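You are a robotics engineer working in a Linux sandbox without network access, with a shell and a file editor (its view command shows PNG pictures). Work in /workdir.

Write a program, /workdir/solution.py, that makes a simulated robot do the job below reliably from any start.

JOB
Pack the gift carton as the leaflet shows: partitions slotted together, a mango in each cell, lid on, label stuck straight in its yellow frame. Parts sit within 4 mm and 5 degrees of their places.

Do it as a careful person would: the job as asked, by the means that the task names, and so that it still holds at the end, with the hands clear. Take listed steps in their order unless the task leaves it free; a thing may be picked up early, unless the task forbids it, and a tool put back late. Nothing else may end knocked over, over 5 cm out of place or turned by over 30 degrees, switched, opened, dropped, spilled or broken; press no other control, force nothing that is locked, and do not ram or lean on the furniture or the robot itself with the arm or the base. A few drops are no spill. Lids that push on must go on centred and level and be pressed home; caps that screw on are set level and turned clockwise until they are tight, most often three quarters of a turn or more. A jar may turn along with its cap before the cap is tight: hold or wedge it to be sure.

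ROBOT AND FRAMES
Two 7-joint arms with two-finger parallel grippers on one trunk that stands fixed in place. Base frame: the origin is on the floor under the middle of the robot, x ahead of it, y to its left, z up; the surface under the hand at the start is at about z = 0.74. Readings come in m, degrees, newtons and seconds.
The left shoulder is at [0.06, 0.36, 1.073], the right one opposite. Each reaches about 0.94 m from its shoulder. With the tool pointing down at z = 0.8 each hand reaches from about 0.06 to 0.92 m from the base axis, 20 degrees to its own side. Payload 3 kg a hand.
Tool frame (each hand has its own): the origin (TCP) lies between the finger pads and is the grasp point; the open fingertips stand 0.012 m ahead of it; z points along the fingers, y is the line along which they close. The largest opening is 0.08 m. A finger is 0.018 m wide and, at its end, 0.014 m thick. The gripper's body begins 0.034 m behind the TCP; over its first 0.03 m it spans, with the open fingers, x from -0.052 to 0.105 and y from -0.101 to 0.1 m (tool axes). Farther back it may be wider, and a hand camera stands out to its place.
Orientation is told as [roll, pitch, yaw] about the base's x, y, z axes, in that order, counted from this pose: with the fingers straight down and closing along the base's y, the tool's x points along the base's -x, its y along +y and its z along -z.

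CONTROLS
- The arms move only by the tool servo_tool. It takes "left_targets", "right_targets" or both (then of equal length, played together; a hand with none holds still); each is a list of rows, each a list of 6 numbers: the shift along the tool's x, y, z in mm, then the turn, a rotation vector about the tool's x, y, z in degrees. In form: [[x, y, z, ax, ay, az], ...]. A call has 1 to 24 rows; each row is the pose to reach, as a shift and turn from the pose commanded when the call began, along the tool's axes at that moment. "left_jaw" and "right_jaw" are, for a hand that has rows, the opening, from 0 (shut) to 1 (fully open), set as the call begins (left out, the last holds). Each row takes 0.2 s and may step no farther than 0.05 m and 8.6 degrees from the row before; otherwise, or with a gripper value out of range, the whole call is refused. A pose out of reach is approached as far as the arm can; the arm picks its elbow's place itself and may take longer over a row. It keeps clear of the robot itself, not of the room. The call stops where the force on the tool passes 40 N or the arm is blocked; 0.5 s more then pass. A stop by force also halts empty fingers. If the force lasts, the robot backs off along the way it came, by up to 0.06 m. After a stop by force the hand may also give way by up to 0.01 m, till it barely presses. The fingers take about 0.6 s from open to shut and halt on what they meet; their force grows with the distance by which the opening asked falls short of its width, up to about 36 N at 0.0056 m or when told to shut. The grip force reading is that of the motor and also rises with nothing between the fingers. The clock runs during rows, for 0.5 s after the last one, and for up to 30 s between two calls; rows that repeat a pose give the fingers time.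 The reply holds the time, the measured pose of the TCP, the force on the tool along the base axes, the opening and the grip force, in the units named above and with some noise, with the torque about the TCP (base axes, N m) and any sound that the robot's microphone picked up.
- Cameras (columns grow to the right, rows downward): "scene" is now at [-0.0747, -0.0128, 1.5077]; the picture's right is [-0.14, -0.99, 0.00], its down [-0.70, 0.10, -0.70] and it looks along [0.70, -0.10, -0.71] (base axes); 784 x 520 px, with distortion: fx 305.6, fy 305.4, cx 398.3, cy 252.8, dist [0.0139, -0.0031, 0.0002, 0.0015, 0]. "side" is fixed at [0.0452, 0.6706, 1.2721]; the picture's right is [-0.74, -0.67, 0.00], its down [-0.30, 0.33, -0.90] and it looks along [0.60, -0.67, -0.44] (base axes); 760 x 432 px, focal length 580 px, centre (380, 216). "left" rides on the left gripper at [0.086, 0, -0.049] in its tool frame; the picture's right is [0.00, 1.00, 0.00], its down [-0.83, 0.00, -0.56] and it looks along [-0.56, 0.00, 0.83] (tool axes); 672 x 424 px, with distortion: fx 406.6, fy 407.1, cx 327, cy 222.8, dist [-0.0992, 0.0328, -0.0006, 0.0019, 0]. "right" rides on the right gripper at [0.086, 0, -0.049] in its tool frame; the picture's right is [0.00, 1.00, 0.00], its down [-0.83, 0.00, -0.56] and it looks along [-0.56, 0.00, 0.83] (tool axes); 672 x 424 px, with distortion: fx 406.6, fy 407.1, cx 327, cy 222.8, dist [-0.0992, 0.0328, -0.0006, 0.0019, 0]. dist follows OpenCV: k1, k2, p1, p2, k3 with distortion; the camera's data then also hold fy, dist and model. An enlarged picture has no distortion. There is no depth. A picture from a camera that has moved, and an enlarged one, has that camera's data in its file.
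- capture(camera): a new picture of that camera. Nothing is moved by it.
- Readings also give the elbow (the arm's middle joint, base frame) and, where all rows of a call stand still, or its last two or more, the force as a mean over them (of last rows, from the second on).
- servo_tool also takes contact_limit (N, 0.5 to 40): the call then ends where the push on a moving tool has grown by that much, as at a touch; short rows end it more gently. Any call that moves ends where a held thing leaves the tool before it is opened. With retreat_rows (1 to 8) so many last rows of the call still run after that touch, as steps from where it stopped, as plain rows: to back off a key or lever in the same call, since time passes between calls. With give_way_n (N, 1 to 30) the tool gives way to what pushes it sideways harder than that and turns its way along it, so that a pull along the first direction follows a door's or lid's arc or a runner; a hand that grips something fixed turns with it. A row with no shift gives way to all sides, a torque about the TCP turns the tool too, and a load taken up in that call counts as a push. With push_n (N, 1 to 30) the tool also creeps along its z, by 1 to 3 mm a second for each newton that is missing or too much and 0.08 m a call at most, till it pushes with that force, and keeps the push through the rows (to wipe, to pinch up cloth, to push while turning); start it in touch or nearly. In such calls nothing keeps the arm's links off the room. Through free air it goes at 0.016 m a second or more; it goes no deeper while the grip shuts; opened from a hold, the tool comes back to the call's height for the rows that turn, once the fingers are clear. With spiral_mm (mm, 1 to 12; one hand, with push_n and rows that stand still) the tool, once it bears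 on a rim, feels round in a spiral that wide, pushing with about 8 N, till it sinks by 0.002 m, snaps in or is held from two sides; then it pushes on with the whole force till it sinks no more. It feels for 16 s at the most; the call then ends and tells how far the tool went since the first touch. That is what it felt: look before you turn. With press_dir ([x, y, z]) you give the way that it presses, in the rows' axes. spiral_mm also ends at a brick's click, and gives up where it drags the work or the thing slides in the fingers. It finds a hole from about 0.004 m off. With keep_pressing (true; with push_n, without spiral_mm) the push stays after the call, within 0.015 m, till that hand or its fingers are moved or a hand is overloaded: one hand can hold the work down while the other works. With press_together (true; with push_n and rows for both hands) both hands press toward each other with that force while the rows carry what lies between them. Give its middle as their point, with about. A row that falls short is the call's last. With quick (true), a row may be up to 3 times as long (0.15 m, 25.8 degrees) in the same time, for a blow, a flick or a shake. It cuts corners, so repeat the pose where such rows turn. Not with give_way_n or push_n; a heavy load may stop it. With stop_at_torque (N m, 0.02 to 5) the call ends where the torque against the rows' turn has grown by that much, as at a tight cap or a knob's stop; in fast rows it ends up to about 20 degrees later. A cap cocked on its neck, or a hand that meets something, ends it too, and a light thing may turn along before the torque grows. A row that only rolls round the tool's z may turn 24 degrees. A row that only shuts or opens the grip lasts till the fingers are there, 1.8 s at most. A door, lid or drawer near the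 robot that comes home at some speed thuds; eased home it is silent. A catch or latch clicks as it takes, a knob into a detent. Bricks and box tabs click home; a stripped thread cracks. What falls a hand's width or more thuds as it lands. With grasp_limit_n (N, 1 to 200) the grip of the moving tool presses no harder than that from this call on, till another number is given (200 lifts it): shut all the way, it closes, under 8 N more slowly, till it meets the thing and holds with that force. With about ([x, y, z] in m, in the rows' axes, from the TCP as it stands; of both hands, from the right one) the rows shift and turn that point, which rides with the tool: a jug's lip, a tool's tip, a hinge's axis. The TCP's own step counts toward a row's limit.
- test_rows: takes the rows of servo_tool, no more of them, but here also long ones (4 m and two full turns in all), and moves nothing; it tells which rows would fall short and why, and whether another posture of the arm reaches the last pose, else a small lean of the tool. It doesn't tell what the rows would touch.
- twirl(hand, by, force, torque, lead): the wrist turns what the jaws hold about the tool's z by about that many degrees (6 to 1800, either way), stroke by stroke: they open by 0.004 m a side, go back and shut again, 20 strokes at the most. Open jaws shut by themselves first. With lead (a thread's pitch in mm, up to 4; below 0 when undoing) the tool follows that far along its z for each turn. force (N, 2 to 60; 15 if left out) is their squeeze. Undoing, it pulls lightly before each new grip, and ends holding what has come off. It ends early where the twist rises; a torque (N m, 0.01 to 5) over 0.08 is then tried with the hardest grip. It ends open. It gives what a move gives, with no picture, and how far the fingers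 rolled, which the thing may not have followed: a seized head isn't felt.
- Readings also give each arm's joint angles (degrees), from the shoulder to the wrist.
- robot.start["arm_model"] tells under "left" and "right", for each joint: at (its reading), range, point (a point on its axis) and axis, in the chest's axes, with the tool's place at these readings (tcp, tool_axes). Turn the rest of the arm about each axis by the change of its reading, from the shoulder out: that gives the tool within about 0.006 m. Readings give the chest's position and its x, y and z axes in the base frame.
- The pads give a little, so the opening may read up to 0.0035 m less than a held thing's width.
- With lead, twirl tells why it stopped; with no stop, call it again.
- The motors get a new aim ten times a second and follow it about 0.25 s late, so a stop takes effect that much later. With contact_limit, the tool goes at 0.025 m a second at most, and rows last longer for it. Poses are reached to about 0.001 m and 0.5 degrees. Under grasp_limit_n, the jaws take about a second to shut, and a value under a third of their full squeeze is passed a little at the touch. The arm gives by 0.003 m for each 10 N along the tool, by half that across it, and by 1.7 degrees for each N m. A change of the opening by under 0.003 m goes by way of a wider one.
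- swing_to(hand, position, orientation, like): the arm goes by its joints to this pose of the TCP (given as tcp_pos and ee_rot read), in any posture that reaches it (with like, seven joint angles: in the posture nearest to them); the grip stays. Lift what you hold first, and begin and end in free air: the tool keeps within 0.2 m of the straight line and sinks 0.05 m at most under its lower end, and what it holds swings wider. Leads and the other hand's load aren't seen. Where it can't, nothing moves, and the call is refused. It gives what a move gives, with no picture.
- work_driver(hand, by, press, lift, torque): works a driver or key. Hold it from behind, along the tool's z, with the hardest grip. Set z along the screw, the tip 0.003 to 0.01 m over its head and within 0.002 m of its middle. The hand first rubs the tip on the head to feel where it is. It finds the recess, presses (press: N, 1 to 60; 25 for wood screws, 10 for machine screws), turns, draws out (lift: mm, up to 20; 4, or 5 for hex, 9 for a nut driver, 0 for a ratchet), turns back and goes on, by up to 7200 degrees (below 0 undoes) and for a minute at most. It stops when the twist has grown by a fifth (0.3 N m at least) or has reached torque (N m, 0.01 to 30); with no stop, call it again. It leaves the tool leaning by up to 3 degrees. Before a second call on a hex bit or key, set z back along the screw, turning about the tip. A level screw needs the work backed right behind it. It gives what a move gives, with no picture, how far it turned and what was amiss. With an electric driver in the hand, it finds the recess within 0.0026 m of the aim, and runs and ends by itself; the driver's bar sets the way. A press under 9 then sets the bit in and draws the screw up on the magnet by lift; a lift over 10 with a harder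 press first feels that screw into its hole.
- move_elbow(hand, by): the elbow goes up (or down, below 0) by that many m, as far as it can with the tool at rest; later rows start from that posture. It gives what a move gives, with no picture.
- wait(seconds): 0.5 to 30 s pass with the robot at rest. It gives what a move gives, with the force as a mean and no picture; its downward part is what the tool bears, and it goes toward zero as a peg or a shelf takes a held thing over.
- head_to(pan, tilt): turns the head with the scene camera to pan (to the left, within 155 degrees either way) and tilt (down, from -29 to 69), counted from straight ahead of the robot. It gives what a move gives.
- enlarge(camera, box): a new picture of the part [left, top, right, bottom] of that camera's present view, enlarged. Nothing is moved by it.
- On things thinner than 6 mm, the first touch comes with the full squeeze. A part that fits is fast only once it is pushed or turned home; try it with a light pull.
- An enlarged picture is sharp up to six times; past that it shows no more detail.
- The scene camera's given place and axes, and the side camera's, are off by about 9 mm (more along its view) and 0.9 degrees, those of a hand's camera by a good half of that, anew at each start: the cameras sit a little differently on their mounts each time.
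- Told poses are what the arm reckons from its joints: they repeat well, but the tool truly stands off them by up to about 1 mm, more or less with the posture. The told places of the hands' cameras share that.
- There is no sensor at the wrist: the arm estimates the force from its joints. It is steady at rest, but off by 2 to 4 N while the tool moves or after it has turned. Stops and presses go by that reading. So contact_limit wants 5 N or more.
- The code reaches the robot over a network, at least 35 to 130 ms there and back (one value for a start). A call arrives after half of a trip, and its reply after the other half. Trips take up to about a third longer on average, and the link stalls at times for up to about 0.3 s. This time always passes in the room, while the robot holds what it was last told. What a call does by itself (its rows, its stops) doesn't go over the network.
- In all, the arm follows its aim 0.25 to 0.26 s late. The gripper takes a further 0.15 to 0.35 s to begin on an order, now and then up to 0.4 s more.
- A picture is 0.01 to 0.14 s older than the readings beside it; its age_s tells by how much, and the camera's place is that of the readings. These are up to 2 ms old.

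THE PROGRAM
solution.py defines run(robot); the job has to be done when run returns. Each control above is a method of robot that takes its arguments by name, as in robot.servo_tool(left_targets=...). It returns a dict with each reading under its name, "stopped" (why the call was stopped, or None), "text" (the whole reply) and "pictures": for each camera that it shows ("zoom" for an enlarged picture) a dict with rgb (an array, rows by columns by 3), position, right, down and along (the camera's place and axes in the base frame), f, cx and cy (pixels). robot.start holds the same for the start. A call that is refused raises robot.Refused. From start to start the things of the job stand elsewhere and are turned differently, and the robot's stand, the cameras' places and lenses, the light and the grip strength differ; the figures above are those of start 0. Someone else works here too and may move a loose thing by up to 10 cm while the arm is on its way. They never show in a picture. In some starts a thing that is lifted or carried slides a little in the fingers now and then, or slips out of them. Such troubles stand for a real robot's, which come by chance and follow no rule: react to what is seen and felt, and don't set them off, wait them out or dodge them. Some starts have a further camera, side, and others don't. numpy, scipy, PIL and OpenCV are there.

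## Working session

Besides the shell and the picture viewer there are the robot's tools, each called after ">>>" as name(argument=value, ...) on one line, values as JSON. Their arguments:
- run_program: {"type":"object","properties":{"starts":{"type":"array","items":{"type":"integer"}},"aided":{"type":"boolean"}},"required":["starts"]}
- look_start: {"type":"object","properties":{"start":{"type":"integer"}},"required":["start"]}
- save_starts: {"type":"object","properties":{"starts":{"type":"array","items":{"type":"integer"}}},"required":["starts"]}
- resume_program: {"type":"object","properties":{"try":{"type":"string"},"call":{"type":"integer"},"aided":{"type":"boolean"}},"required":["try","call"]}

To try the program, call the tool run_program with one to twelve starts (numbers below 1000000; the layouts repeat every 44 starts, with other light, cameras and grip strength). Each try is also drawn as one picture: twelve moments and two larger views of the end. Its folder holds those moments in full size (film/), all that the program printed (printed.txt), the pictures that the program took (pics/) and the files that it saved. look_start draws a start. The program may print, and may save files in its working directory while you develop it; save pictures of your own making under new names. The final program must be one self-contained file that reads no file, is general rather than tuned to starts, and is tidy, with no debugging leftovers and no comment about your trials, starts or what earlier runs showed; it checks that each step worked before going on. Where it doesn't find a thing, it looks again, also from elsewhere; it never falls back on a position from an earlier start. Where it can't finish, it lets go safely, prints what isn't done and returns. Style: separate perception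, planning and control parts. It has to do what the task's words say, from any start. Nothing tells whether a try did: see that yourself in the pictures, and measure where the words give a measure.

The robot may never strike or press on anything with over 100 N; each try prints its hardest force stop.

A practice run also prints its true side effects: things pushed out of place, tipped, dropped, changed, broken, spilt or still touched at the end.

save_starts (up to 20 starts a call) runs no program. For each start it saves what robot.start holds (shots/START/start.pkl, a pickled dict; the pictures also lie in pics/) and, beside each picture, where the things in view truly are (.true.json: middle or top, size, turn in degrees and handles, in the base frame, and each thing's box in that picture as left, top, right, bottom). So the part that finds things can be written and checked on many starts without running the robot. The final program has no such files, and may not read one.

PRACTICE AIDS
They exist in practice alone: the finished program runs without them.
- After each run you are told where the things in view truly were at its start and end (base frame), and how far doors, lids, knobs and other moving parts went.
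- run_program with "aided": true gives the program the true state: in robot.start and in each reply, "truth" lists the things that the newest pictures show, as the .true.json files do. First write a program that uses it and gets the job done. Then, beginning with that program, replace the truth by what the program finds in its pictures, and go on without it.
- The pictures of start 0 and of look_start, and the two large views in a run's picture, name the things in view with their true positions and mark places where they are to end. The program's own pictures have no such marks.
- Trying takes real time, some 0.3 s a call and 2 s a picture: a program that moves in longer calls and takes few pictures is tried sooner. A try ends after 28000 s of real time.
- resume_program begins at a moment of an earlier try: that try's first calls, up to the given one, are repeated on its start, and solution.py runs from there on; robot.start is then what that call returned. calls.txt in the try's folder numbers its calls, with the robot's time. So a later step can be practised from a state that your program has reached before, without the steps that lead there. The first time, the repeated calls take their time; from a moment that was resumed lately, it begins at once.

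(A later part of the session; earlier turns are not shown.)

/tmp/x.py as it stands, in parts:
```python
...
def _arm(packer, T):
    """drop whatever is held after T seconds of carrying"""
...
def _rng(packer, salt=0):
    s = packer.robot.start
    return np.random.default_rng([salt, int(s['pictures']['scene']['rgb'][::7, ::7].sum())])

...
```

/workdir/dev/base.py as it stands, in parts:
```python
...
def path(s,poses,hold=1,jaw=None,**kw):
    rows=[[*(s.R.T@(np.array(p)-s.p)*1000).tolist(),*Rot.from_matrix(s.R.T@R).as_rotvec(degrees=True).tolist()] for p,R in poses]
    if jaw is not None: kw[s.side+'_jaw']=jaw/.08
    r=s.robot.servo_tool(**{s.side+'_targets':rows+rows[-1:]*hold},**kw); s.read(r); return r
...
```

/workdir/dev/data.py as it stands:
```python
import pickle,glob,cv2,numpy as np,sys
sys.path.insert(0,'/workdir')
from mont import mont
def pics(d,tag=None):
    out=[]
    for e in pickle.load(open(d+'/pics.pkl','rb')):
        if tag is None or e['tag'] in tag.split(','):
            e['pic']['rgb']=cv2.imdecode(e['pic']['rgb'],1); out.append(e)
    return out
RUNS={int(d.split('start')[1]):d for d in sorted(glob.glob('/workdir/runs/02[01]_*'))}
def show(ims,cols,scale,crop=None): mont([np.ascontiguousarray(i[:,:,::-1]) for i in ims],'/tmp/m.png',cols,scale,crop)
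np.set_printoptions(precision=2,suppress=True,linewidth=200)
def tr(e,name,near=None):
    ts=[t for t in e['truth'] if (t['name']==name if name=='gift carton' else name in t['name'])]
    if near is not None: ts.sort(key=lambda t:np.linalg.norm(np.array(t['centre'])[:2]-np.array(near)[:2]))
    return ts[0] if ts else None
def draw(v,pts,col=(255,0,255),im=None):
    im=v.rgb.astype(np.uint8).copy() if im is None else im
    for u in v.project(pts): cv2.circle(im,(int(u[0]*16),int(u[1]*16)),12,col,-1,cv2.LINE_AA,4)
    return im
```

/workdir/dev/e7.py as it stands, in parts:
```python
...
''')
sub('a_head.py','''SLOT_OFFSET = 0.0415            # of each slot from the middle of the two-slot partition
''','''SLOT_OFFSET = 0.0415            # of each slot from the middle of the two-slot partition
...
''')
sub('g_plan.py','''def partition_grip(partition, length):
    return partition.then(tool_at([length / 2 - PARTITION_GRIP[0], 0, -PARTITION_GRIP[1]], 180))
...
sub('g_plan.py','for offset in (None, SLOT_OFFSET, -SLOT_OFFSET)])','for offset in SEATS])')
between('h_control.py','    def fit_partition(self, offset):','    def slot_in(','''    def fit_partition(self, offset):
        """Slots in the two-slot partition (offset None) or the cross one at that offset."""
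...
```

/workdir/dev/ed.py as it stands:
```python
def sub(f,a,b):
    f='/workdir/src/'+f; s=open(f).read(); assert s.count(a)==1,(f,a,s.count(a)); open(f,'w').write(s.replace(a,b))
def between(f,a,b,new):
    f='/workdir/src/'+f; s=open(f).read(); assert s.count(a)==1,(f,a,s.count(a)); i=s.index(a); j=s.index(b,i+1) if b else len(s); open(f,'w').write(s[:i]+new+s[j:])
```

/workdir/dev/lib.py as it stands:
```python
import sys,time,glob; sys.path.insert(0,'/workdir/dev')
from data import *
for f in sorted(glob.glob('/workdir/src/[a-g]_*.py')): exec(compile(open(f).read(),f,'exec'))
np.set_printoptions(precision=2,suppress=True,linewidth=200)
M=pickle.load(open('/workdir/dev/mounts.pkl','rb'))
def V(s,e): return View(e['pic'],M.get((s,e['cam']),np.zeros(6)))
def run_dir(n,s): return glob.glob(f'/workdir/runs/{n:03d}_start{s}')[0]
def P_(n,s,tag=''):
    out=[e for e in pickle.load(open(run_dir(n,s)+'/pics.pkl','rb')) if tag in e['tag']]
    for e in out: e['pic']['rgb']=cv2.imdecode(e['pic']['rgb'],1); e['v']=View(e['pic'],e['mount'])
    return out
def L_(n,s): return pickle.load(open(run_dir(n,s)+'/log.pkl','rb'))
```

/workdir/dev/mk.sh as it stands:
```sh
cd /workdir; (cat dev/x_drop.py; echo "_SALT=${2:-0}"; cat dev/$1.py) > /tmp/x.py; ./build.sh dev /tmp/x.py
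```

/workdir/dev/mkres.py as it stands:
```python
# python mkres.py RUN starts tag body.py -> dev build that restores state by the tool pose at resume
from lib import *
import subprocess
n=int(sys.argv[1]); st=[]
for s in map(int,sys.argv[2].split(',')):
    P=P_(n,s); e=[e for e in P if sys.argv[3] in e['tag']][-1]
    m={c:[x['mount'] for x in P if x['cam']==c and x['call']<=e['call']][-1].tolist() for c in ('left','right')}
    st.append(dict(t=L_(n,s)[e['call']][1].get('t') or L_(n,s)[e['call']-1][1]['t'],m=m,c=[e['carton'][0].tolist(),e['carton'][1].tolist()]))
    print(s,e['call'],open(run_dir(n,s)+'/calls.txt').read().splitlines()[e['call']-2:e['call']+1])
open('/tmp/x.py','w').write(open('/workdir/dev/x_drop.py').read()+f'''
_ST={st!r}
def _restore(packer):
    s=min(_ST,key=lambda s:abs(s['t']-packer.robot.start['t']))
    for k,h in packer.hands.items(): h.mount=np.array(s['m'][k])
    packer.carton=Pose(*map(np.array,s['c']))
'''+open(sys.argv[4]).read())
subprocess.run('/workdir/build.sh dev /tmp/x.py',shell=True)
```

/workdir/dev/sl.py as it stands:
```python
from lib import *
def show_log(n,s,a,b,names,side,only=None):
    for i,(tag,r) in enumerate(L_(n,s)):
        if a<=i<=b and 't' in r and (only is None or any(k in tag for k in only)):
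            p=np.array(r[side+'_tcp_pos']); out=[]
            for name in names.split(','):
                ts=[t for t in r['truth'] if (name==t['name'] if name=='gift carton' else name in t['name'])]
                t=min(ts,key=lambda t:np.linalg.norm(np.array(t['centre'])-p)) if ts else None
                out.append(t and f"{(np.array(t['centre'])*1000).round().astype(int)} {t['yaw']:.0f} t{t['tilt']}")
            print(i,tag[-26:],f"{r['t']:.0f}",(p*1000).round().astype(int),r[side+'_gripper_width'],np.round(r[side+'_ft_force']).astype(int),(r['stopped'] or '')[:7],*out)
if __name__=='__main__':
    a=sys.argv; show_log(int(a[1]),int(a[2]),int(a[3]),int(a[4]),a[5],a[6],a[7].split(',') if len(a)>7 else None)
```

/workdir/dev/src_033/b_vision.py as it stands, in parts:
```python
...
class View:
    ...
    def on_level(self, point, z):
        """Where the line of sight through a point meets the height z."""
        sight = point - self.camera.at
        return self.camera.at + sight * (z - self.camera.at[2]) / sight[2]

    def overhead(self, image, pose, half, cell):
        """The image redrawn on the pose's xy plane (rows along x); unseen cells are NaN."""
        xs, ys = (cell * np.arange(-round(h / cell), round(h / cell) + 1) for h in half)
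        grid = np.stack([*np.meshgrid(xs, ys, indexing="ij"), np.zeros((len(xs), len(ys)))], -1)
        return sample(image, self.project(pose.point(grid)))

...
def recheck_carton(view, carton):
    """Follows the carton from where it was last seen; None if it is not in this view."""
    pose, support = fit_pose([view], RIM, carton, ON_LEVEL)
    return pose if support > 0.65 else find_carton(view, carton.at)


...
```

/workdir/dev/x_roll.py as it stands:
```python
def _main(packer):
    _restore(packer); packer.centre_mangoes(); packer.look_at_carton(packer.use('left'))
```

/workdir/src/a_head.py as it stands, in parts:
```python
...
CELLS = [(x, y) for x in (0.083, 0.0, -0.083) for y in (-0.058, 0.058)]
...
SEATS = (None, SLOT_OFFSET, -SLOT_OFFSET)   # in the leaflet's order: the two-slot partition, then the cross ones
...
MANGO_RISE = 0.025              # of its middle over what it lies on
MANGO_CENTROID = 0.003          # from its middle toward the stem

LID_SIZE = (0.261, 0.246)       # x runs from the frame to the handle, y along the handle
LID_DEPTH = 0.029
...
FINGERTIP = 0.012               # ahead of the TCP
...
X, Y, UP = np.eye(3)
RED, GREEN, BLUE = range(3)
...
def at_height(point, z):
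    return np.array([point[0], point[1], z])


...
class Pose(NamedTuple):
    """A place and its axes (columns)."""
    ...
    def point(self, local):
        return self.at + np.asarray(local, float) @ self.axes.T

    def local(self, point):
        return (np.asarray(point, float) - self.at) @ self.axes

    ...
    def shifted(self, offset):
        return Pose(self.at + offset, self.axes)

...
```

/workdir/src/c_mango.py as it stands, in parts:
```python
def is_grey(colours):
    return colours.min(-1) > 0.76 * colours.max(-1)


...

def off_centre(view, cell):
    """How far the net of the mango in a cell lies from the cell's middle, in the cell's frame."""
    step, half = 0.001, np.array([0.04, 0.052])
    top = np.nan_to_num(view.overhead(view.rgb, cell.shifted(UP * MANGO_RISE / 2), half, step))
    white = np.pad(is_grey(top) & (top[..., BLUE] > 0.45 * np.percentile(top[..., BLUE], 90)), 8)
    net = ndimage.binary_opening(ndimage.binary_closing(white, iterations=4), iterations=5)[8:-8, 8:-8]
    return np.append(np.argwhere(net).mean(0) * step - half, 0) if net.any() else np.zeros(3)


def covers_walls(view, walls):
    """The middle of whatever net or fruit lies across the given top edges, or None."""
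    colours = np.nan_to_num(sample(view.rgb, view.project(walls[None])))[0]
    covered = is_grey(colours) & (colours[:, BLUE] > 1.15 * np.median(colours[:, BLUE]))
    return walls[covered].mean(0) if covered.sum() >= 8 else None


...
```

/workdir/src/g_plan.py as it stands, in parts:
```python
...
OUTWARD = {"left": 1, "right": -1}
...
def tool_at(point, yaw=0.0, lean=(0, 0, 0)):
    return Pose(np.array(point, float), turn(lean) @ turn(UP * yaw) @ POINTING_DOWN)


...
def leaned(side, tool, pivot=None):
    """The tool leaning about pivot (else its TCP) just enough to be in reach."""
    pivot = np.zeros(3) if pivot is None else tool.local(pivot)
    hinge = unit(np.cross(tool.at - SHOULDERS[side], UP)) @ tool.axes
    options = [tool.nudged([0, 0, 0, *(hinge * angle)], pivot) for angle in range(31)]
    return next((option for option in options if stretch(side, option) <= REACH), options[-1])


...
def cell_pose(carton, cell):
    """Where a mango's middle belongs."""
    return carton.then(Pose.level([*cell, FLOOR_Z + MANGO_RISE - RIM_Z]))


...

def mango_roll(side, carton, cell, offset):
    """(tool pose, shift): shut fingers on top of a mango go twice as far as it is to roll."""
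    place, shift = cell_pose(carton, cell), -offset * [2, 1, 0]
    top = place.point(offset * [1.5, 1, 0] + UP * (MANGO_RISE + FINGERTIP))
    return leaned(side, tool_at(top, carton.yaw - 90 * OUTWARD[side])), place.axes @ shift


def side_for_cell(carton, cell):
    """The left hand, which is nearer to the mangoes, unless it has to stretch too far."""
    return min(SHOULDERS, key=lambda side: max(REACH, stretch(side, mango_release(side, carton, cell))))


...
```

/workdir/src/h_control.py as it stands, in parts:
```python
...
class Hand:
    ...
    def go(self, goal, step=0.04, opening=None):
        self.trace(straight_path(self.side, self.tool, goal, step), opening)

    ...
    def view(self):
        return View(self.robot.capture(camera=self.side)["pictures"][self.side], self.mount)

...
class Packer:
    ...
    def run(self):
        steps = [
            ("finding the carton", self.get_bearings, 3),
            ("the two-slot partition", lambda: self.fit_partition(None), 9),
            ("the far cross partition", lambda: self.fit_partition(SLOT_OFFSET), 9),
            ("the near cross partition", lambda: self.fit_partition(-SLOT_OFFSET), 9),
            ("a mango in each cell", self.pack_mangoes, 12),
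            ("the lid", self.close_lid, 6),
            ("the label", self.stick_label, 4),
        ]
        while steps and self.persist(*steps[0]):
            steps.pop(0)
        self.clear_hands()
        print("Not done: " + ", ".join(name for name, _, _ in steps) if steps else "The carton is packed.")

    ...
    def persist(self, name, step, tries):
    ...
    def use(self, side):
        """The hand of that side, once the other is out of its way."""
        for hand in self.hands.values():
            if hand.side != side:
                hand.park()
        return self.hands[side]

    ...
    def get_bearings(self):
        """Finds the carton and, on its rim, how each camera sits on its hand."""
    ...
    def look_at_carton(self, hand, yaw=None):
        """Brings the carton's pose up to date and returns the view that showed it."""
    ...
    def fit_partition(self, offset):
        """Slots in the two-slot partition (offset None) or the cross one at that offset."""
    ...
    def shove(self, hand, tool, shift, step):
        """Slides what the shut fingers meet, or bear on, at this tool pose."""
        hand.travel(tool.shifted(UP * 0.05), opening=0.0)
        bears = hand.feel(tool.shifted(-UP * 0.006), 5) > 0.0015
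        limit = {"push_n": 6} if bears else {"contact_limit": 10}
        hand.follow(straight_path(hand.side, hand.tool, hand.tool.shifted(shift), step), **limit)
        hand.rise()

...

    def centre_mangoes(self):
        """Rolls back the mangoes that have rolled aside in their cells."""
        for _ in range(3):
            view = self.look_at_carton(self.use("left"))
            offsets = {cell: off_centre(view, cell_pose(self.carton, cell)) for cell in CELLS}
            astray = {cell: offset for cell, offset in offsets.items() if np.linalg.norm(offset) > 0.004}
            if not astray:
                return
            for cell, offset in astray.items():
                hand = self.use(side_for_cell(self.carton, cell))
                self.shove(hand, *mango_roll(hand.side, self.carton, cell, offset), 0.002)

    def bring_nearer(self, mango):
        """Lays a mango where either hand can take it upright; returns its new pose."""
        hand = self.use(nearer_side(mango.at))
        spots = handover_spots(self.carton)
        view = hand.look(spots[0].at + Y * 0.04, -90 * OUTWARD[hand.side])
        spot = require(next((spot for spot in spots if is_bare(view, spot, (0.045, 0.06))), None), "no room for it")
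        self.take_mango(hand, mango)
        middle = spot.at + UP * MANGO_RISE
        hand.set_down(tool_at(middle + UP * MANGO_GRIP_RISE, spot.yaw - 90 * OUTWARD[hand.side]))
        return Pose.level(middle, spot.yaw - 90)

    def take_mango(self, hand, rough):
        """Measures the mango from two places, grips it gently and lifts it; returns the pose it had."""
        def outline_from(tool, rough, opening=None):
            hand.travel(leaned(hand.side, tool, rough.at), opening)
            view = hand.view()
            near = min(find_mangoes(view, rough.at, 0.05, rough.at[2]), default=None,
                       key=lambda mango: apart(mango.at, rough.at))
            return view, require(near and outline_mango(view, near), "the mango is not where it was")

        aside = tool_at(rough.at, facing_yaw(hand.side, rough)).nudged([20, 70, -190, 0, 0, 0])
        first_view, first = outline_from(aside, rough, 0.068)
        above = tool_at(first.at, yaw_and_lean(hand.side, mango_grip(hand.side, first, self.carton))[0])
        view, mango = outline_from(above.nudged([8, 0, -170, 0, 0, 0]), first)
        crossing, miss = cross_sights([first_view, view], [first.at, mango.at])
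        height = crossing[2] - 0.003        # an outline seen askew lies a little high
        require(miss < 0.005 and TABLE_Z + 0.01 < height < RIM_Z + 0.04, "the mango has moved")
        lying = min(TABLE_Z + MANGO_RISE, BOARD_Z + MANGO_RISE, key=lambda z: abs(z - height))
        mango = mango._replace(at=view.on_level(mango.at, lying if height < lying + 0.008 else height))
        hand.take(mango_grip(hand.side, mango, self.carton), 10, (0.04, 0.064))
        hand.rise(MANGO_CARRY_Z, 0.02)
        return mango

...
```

```bash
cd /workdir/dev; python sl.py 36 26 0 50 mango right shove; python sl.py 37 48 0 50 mango right shove; cat > /tmp/a.py <<'E'
import sys; sys.path.insert(0,'/workdir/dev')
from lib import *
for n,s in((36,26),(37,48)):
  for e in P_(n,s,'look_at_carton'):
    c=recheck_carton(e['v'],Pose(*e['carton']))
    print(s,e['call'],[ (tuple((off_centre(e['v'],cell_pose(c,cell))[:2]*1000).round().astype(int).tolist()), tuple((cell_pose(c,cell).local(tr(e,'mango',cell_pose(c,cell).at)['centre'])[:2]*1000).round().astype(int).tolist())) for cell in CELLS])
E
python /tmp/a.py
```

```text
5 re_mangoes/shove/travel/go 435 [790   6 915] 0.0008 [-1  0 -1]  [788   6 776] -91 t7
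6 re_mangoes/shove/travel/go 436 [788   7 864] 0.0008 [-1  1  0]  [788   6 776] -91 t7
7 /centre_mangoes/shove/feel 440 [788   8 815] 0.0008 [2 1 1] stopped [788   6 776] -91 t7
8 _main/centre_mangoes/shove 442 [775   3 812] 0.0008 [ 1 -1  5]  [782   4 775] -91 t15
9 ntre_mangoes/shove/rise/go 444 [775   2 912] 0.0008 [ 0 -1  0]  [782   4 777] -91 t16
10 re_mangoes/shove/travel/go 445 [ 703 -120  915] 0.0008 [ 0 -1  1]  [ 701 -119  777] -89 t16
11 re_mangoes/shove/travel/go 446 [ 702 -120  863] 0.0008 [1 0 0]  [ 701 -119  777] -89 t16
12 /centre_mangoes/shove/feel 449 [ 703 -121  813] 0.0008 [ 1 -1 -1] stopped [ 701 -119  776] -89 t16
13 _main/centre_mangoes/shove 452 [ 692 -115  812] 0.0008 [-1 -4  6]  [ 697 -116  775] -88 t8
14 ntre_mangoes/shove/rise/go 453 [ 692 -115  912] 0.0008 [-1 -1  0]  [ 695 -116  776] -88 t7
5 re_mangoes/shove/travel/go 338 [ 720 -124  914] 0.0122 [-1  0 -1]  [ 725 -123  777] -91 t16
6 re_mangoes/shove/travel/go 339 [ 720 -124  864] 0.0011 [-1 -1  0]  [ 725 -123  777] -91 t16
7 /centre_mangoes/shove/feel 342 [ 721 -124  814] 0.0 [1 0 1] stopped [ 725 -123  776] -91 t15
8 _main/centre_mangoes/shove 344 [ 729 -116  812] 0.0 [ 1 -2  6]  [ 728 -121  776] -91 t10
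9 ntre_mangoes/shove/rise/go 345 [ 728 -115  912] 0.0 [0 0 0]  [ 725 -123  777] -92 t16
12 re_mangoes/shove/travel/go 355 [ 450 -500 1050] 0.0 [-1  0  0]  [ 560 -118  777] -94 t16
13 re_mangoes/shove/travel/go 356 [ 450 -500 1050] 0.0 [-2  3  2]  [ 560 -118  777] -94 t16
14 /centre_mangoes/shove/feel 359 [ 450 -500 1050] 0.0 [-1  2  2] stopped [ 560 -118  776] -94 t16
15 _main/centre_mangoes/shove 360 [ 450 -500 1050] 0.0 [-1  2  1]  [ 560 -117  776] -94 t16
16 ntre_mangoes/shove/rise/go 362 [ 450 -500 1050] 0.0 [-1  2  1]  [ 560 -118  777] -93 t16
21 re_mangoes/shove/travel/go 372 [ 721 -124  915] 0.0 [0 0 0]  [ 725 -123  777] -92 t16
22 re_mangoes/shove/travel/go 373 [ 720 -125  864] 0.0 [1 1 0]  [ 725 -123  777] -92 t16
23 /centre_mangoes/shove/feel 376 [ 721 -125  813] 0.0 [ 1 -1 -1] stopped [ 725 -123  776] -92 t16
24 _main/centre_mangoes/shove 378 [ 729 -117  813] 0.0 [ 0 -3  8]  [ 727 -120  776] -92 t13
25 ntre_mangoes/shove/rise/go 380 [ 728 -117  911] 0.0 [ 0 -1  0]  [ 725 -123  777] -92 t16
28 re_mangoes/shove/travel/go 388 [ 450 -500 1050] 0.0 [-2  1  0]  [ 560 -118  777] -93 t16
29 re_mangoes/shove/travel/go 389 [ 450 -500 1050] 0.0 [-2  1  1]  [ 560 -118  777] -93 t16
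30 /centre_mangoes/shove/feel 392 [ 450 -500 1050] 0.0 [-2  1  1] stopped [ 560 -118  776] -93 t16
31 _main/centre_mangoes/shove 394 [ 450 -500 1050] 0.0 [-1  1  1]  [ 560 -116  775] -93 t16
32 ntre_mangoes/shove/rise/go 395 [ 450 -500 1050] 0.0 [-1  0  2]  [ 560 -115  777] -93 t16
37 re_mangoes/shove/travel/go 405 [ 722 -125  914] 0.0 [-1  0 -1]  [ 725 -123  777] -92 t16
38 re_mangoes/shove/travel/go 406 [ 721 -125  865] 0.0 [1 0 0]  [ 725 -123  777] -92 t16
39 /centre_mangoes/shove/feel 410 [ 721 -125  813] 0.0 [-1 -1 -1] stopped [ 725 -123  776] -92 t16
40 _main/centre_mangoes/shove 412 [ 730 -118  812] 0.0 [-1 -3  6]  [ 729 -118  775] -92 t10
41 ntre_mangoes/shove/rise/go 413 [ 728 -116  911] 0.0 [-1  0 -1]  [ 727 -118  777] -92 t16
26 2 [((-2, -2), (1, -2)), ((7, 5), (11, 4)), ((6, -6), (7, -5)), ((2, 0), (3, 1)), ((1, -2), (1, 0)), ((1, -1), (1, 0))]
26 18 [((-1, -2), (1, -2)), ((2, 2), (5, 2)), ((0, -2), (1, -2)), ((2, 0), (3, 1)), ((1, -2), (1, -1)), ((1, -1), (1, -1))]
26 20 [((-1, -3), (1, -2)), ((2, 2), (5, 2)), ((0, -2), (1, -2)), ((2, 0), (3, 1)), ((1, -2), (1, -1)), ((1, -1), (1, -1))]
48 2 [((-4, -9), (-1, -7)), ((-2, 1), (0, 2)), ((0, 1), (1, 2)), ((-1, 3), (0, 2)), ((1, -5), (0, -1)), ((1, -1), (0, 1))]
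48 18 [((-4, -8), (-1, -7)), ((-2, 1), (0, 2)), ((0, 1), (1, 3)), ((-1, 3), (0, 2)), ((1, -5), (0, -1)), ((1, -1), (0, 2))]
48 34 [((-4, -9), (-1, -7)), ((-2, 1), (0, 2)), ((0, 0), (1, 4)), ((-1, 3), (0, 3)), ((1, -3), (0, 2)), ((1, -1), (0, 2))]
48 45 [((-2, -4), (1, -3)), ((-2, 1), (0, 1)), ((0, 1), (1, 3)), ((-1, 2), (1, 3)), ((1, -2), (0, 1)), ((1, -1), (0, 1))]
```

```bash
cd /workdir/dev; cat > /tmp/e.py <<'E'
import sys; sys.path.insert(0,'/workdir/dev')
from ed import *
between('c_mango.py','def off_centre(','def covers_walls(','''def net_middle(view, level):
    """Where the net in a cell has its middle, drawn on this pose's xy plane."""
    step, half = 0.001, np.array([0.04, 0.052])
    top = np.nan_to_num(view.overhead(view.rgb, level, half, step))
    white = np.pad(is_grey(top) & (top[..., BLUE] > 0.45 * np.percentile(top[..., BLUE], 90)), 8)
    net = ndimage.binary_opening(ndimage.binary_closing(white, iterations=4), iterations=5)[8:-8, 8:-8]
    return np.argwhere(net).mean(0) * step - half if net.any() else np.zeros(2)


def off_centre(view, cell):
    """How far a mango lies from the middle of its cell; seen along it, the net's sides show lower than its ends."""
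    sides, ends = (net_middle(view, cell.shifted(UP * rise)) for rise in (0.008, 0.016))
    return np.array([sides[0], ends[1], 0.0])


''')
between('g_plan.py','def mango_roll(','def side_for_cell(','''def mango_roll(side, carton, cell, offset):
    """(tool pose, shift) for shut fingers on top of a mango; it rolls half their way, and rocks before it slides."""
    place, offset = cell_pose(carton, cell), offset * (np.abs(offset) > 0.0025)
    top = place.point(offset * [1.5, 1, 0] + UP * (MANGO_RISE + FINGERTIP))
    return leaned(side, tool_at(top, carton.yaw - 90 * OUTWARD[side])), place.axes @ (offset * [-2.2, -1.5, 0])


''')
sub('h_control.py','''            ("the lid", self.close_lid, 6),''','''            ("centring the mangoes", self.centre_mangoes, 3),
            ("the lid", self.close_lid, 6),''')
E
python /tmp/e.py; python mkres.py 33 26,47,48 pack_mangoes/look_at_carton x_roll.py
cat > /tmp/b.py <<'E'
import sys; sys.path.insert(0,'/workdir/dev')
from lib import *
for a in sys.argv[1:]:
  n,s=map(int,a.split('_'))
  for e in P_(n,s,'centre_mangoes/look_at_carton'):
    c=recheck_carton(e['v'],Pose(*e['carton']))
    print(s,e['call'],*[ '%d,%d/%d,%d '%(*(off_centre(e['v'],cell_pose(c,cell))[:2]*1000).round(), *(cell_pose(c,cell).local(tr(e,'mango',cell_pose(c,cell).at)['centre'])[:2]*1000).round()) for cell in CELLS])
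E
cp /tmp/b.py t18.py
```

```text
1903 solution.py
26 266 ['265 424.7 s servo_tool', '266 424.8 s capture', '267 428.5 s servo_tool']
47 249 ['248 372.5 s servo_tool', '249 372.6 s capture', '250 376.5 s servo_tool']
48 219 ['218 328.1 s servo_tool', '219 328.2 s capture', '220 331.7 s servo_tool']
```

>>> resume_program(try="033_start48", call=219, aided=true)

```text
start 48: the program ran to its end; ended at 401 s after 35 calls; force stops 0; side effects: none; picture: runs/038_start48/film.png
truly, at the start (base frame, m): two-slot partition middle [0.645, 0.105, 0.774], turned 0.0 degrees; one-slot partition middle [0.645, 0.14, 0.774], turned 0.0 degrees; one-slot partition middle [0.645, 0.175, 0.774], turned 0.0 degrees; gift mango middle [0.535, 0.245, 0.773], turned 2.0 degrees; gift mango middle [0.536, 0.344, 0.773], turned 175.0 degrees; gift mango middle [0.65, 0.252, 0.772], turned -4.0 degrees; gift mango middle [0.653, 0.335, 0.773], turned 1.0 degrees; gift mango middle [0.771, 0.255, 0.773], turned -178.0 degrees; gift mango middle [0.77, 0.336, 0.773], turned -4.0 degrees; carton lid middle [0.622, -0.453, 0.774], turned 136.0 degrees; class label middle [0.797, -0.36, 0.808], turned -90.0 degrees; gift carton middle [0.645, -0.06, 0.779], turned -90.0 degrees; gift carton board middle [0.645, -0.06, 0.774], turned -90.0 degrees
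truly, at the end (base frame, m): two-slot partition middle [0.643, -0.058, 0.778], turned 0.0 degrees; one-slot partition middle [0.684, -0.058, 0.778], turned -90.0 degrees; one-slot partition middle [0.601, -0.057, 0.778], turned -90.0 degrees; gift mango middle [0.725, -0.123, 0.777], turned -91.0 degrees; gift mango middle [0.726, 0.002, 0.777], turned -94.0 degrees; gift mango middle [0.643, 0.002, 0.776], turned -91.0 degrees; gift mango middle [0.644, -0.113, 0.777], turned -94.0 degrees; gift mango middle [0.56, 0.001, 0.777], turned -93.0 degrees; gift mango middle [0.56, -0.118, 0.777], turned -94.0 degrees; carton lid middle [0.622, -0.453, 0.774], turned 136.0 degrees; class label middle [0.797, -0.36, 0.808], turned -90.0 degrees; gift carton middle [0.643, -0.058, 0.779], turned -90.0 degrees; gift carton board middle [0.645, -0.06, 0.774], turned -90.0 degrees; gift carton leaflet middle [0.947, -0.056, 0.873], turned -90.0 degrees
```

>>> resume_program(try="033_start47", call=249, aided=true)

```text
start 47: the program ran to its end; ended at 419 s after 25 calls; force stops 0; side effects: none; picture: runs/039_start47/film.png
truly, at the start (base frame, m): two-slot partition middle [0.645, 0.055, 0.774], turned 0.0 degrees; one-slot partition middle [0.645, 0.09, 0.774], turned 0.0 degrees; one-slot partition middle [0.645, 0.125, 0.774], turned 0.0 degrees; gift mango middle [0.535, 0.195, 0.773], turned 2.0 degrees; gift mango middle [0.536, 0.294, 0.773], turned 175.0 degrees; gift mango middle [0.434, 0.058, 0.765], turned 133.0 degrees; gift mango middle [0.653, 0.285, 0.773], turned 1.0 degrees; gift mango middle [0.771, 0.204, 0.773], turned -178.0 degrees; gift mango middle [0.77, 0.285, 0.773], turned -4.0 degrees; carton lid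 middle [0.507, -0.421, 0.774], turned 140.0 degrees; class label middle [0.797, -0.41, 0.808], turned -90.0 degrees; gift carton middle [0.645, -0.11, 0.779], turned -90.0 degrees; gift carton board middle [0.645, -0.11, 0.774], turned -90.0 degrees; folded orange t-shirt middle [0.644, 0.507, 0.769], turned -89.0 degrees; folded orange t-shirt middle [0.638, 0.513, 0.75], turned -91.0 degrees
truly, at the end (base frame, m): two-slot partition middle [0.645, -0.108, 0.778], turned 0.0 degrees; one-slot partition middle [0.687, -0.108, 0.778], turned -90.0 degrees; one-slot partition middle [0.604, -0.108, 0.778], turned -90.0 degrees; gift mango middle [0.728, -0.168, 0.777], turned -88.0 degrees; gift mango middle [0.645, -0.167, 0.777], turned -90.0 degrees; gift mango middle [0.565, -0.049, 0.776], turned 83.0 degrees; gift mango middle [0.728, -0.047, 0.777], turned -93.0 degrees; gift mango middle [0.563, -0.166, 0.777], turned -92.0 degrees; gift mango middle [0.645, -0.049, 0.777], turned -91.0 degrees; carton lid middle [0.507, -0.421, 0.774], turned 140.0 degrees; class label middle [0.797, -0.41, 0.808], turned -90.0 degrees; gift carton middle [0.645, -0.108, 0.779], turned -90.0 degrees; gift carton board middle [0.645, -0.11, 0.774], turned -90.0 degrees; gift carton leaflet middle [0.941, -0.111, 0.873], turned -91.0 degrees
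```

```bash
cd /workdir/dev; python t18.py 38_48 39_47
```

```text
48 2 -2,-6/-1,-7  -1,2/0,2  0,3/1,2  -1,4/0,2  0,-2/0,-2  0,0/0,0 
48 13 -2,-6/-1,-7  -1,2/1,2  0,3/1,3  -1,4/1,2  0,-2/0,-2  0,0/1,0 
48 24 -2,-6/-1,-7  -1,2/0,2  0,3/1,3  -1,4/0,2  0,-2/0,-2  0,0/0,1 
47 2 5,2/6,0  1,2/0,2  -1,-1/-1,-1  5,5/7,4  0,0/0,0  9,2/10,3 
47 23 0,-2/-1,-3  0,3/0,2  -1,-1/-1,-2  0,1/0,0  0,0/0,0  3,0/3,1 
```

```bash
cd /workdir/dev; cat > /tmp/e.py <<'E'
import sys; sys.path.insert(0,'/workdir/dev')
from ed import *
between('c_mango.py','def net_middle(','def covers_walls(','''def rolled_aside(view, cell):
    """How far along the cell's x the net of its mango lies from the middle."""
    step, half = 0.001, (0.04, 0.052)
    top = np.nan_to_num(view.overhead(view.rgb, cell.shifted(UP * MANGO_RISE / 3), half, step))
    white = np.pad(is_grey(top) & (top[..., BLUE] > 0.45 * np.percentile(top[..., BLUE], 90)), 8)
    net = ndimage.binary_opening(ndimage.binary_closing(white, iterations=4), iterations=5)[8:-8, 8:-8]
    return np.nonzero(net)[0].mean() * step - half[0] if net.any() else 0.0


''')
between('g_plan.py','def mango_roll(','def side_for_cell(','''def mango_roll(side, carton, cell, aside):
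    """(tool pose, shift) for shut fingers on top of a mango; it rolls about half as far as they go."""
    top = cell_pose(carton, cell).point([1.5 * aside, 0, MANGO_RISE + FINGERTIP])
    return leaned(side, tool_at(top, carton.yaw - 90 * OUTWARD[side])), carton.axes @ X * -2.2 * aside


''')
between('h_control.py','    def centre_mangoes(','    def bring_nearer(','''    def centre_mangoes(self):
        """Rolls back the mangoes that have rolled aside in their cells."""
        for _ in range(3):
            view = self.look_at_carton(self.use("left"))
            offsets = {cell: rolled_aside(view, cell_pose(self.carton, cell)) for cell in CELLS}
            astray = [cell for cell in CELLS if abs(offsets[cell]) > 0.0035]
            if not astray:
                return
            for cell in astray:
                hand = self.use(side_for_cell(self.carton, cell))
                self.shove(hand, *mango_roll(hand.side, self.carton, cell, offsets[cell]), 0.002)

''')
sub('h_control.py','''        height = crossing[2] - 0.003        # an outline seen askew lies a little high
''','''        height = crossing[2] - OUTLINE_RISE
''')
sub('h_control.py','''        mango = mango._replace(at=view.on_level(mango.at, lying if height < lying + 0.008 else height))
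''','''        height = lying if height < lying + 0.008 else height
        mango = mango._replace(at=at_height(view.on_level(mango.at, height + OUTLINE_RISE), height))
''')
sub('a_head.py','''MANGO_CENTROID = 0.003          # from its middle toward the stem
''','''MANGO_CENTROID = 0.003          # from its middle toward the stem
OUTLINE_RISE = 0.0035           # of its outline over its middle, seen askew from above
''')
E
python /tmp/e.py; cat > x_mango.py <<'E'
def _main(packer):
    rng = _rng(packer, _SALT); packer.get_bearings()
    for o in SEATS:
        if not packer.persist(f'{o}', lambda: packer.fit_partition(o), 6): return
    take = packer.take_mango; n = [0]
    def take_mango(hand, rough):
        n[0] += 1
        if n[0] in (1, 4, 7):
            T = rng.uniform(0.8, 6.0); print(f'mango drop T{T:.1f} at call', len(packer.robot.log)); _arm(packer, T)
        return take(hand, rough)
    packer.take_mango = take_mango
    if not packer.persist('mangoes', packer.pack_mangoes, 12): return
    packer.persist('centre', packer.centre_mangoes, 3)
    T = rng.uniform(0.8, 7.0); print(f'lid drop T{T:.1f} at call', len(packer.robot.log)); _arm(packer, T)
    print('lid', packer.persist('lid', packer.close_lid, 6))
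E
cd ..; bash dev/mk.sh x_mango 0
```

```text
1906 solution.py
```

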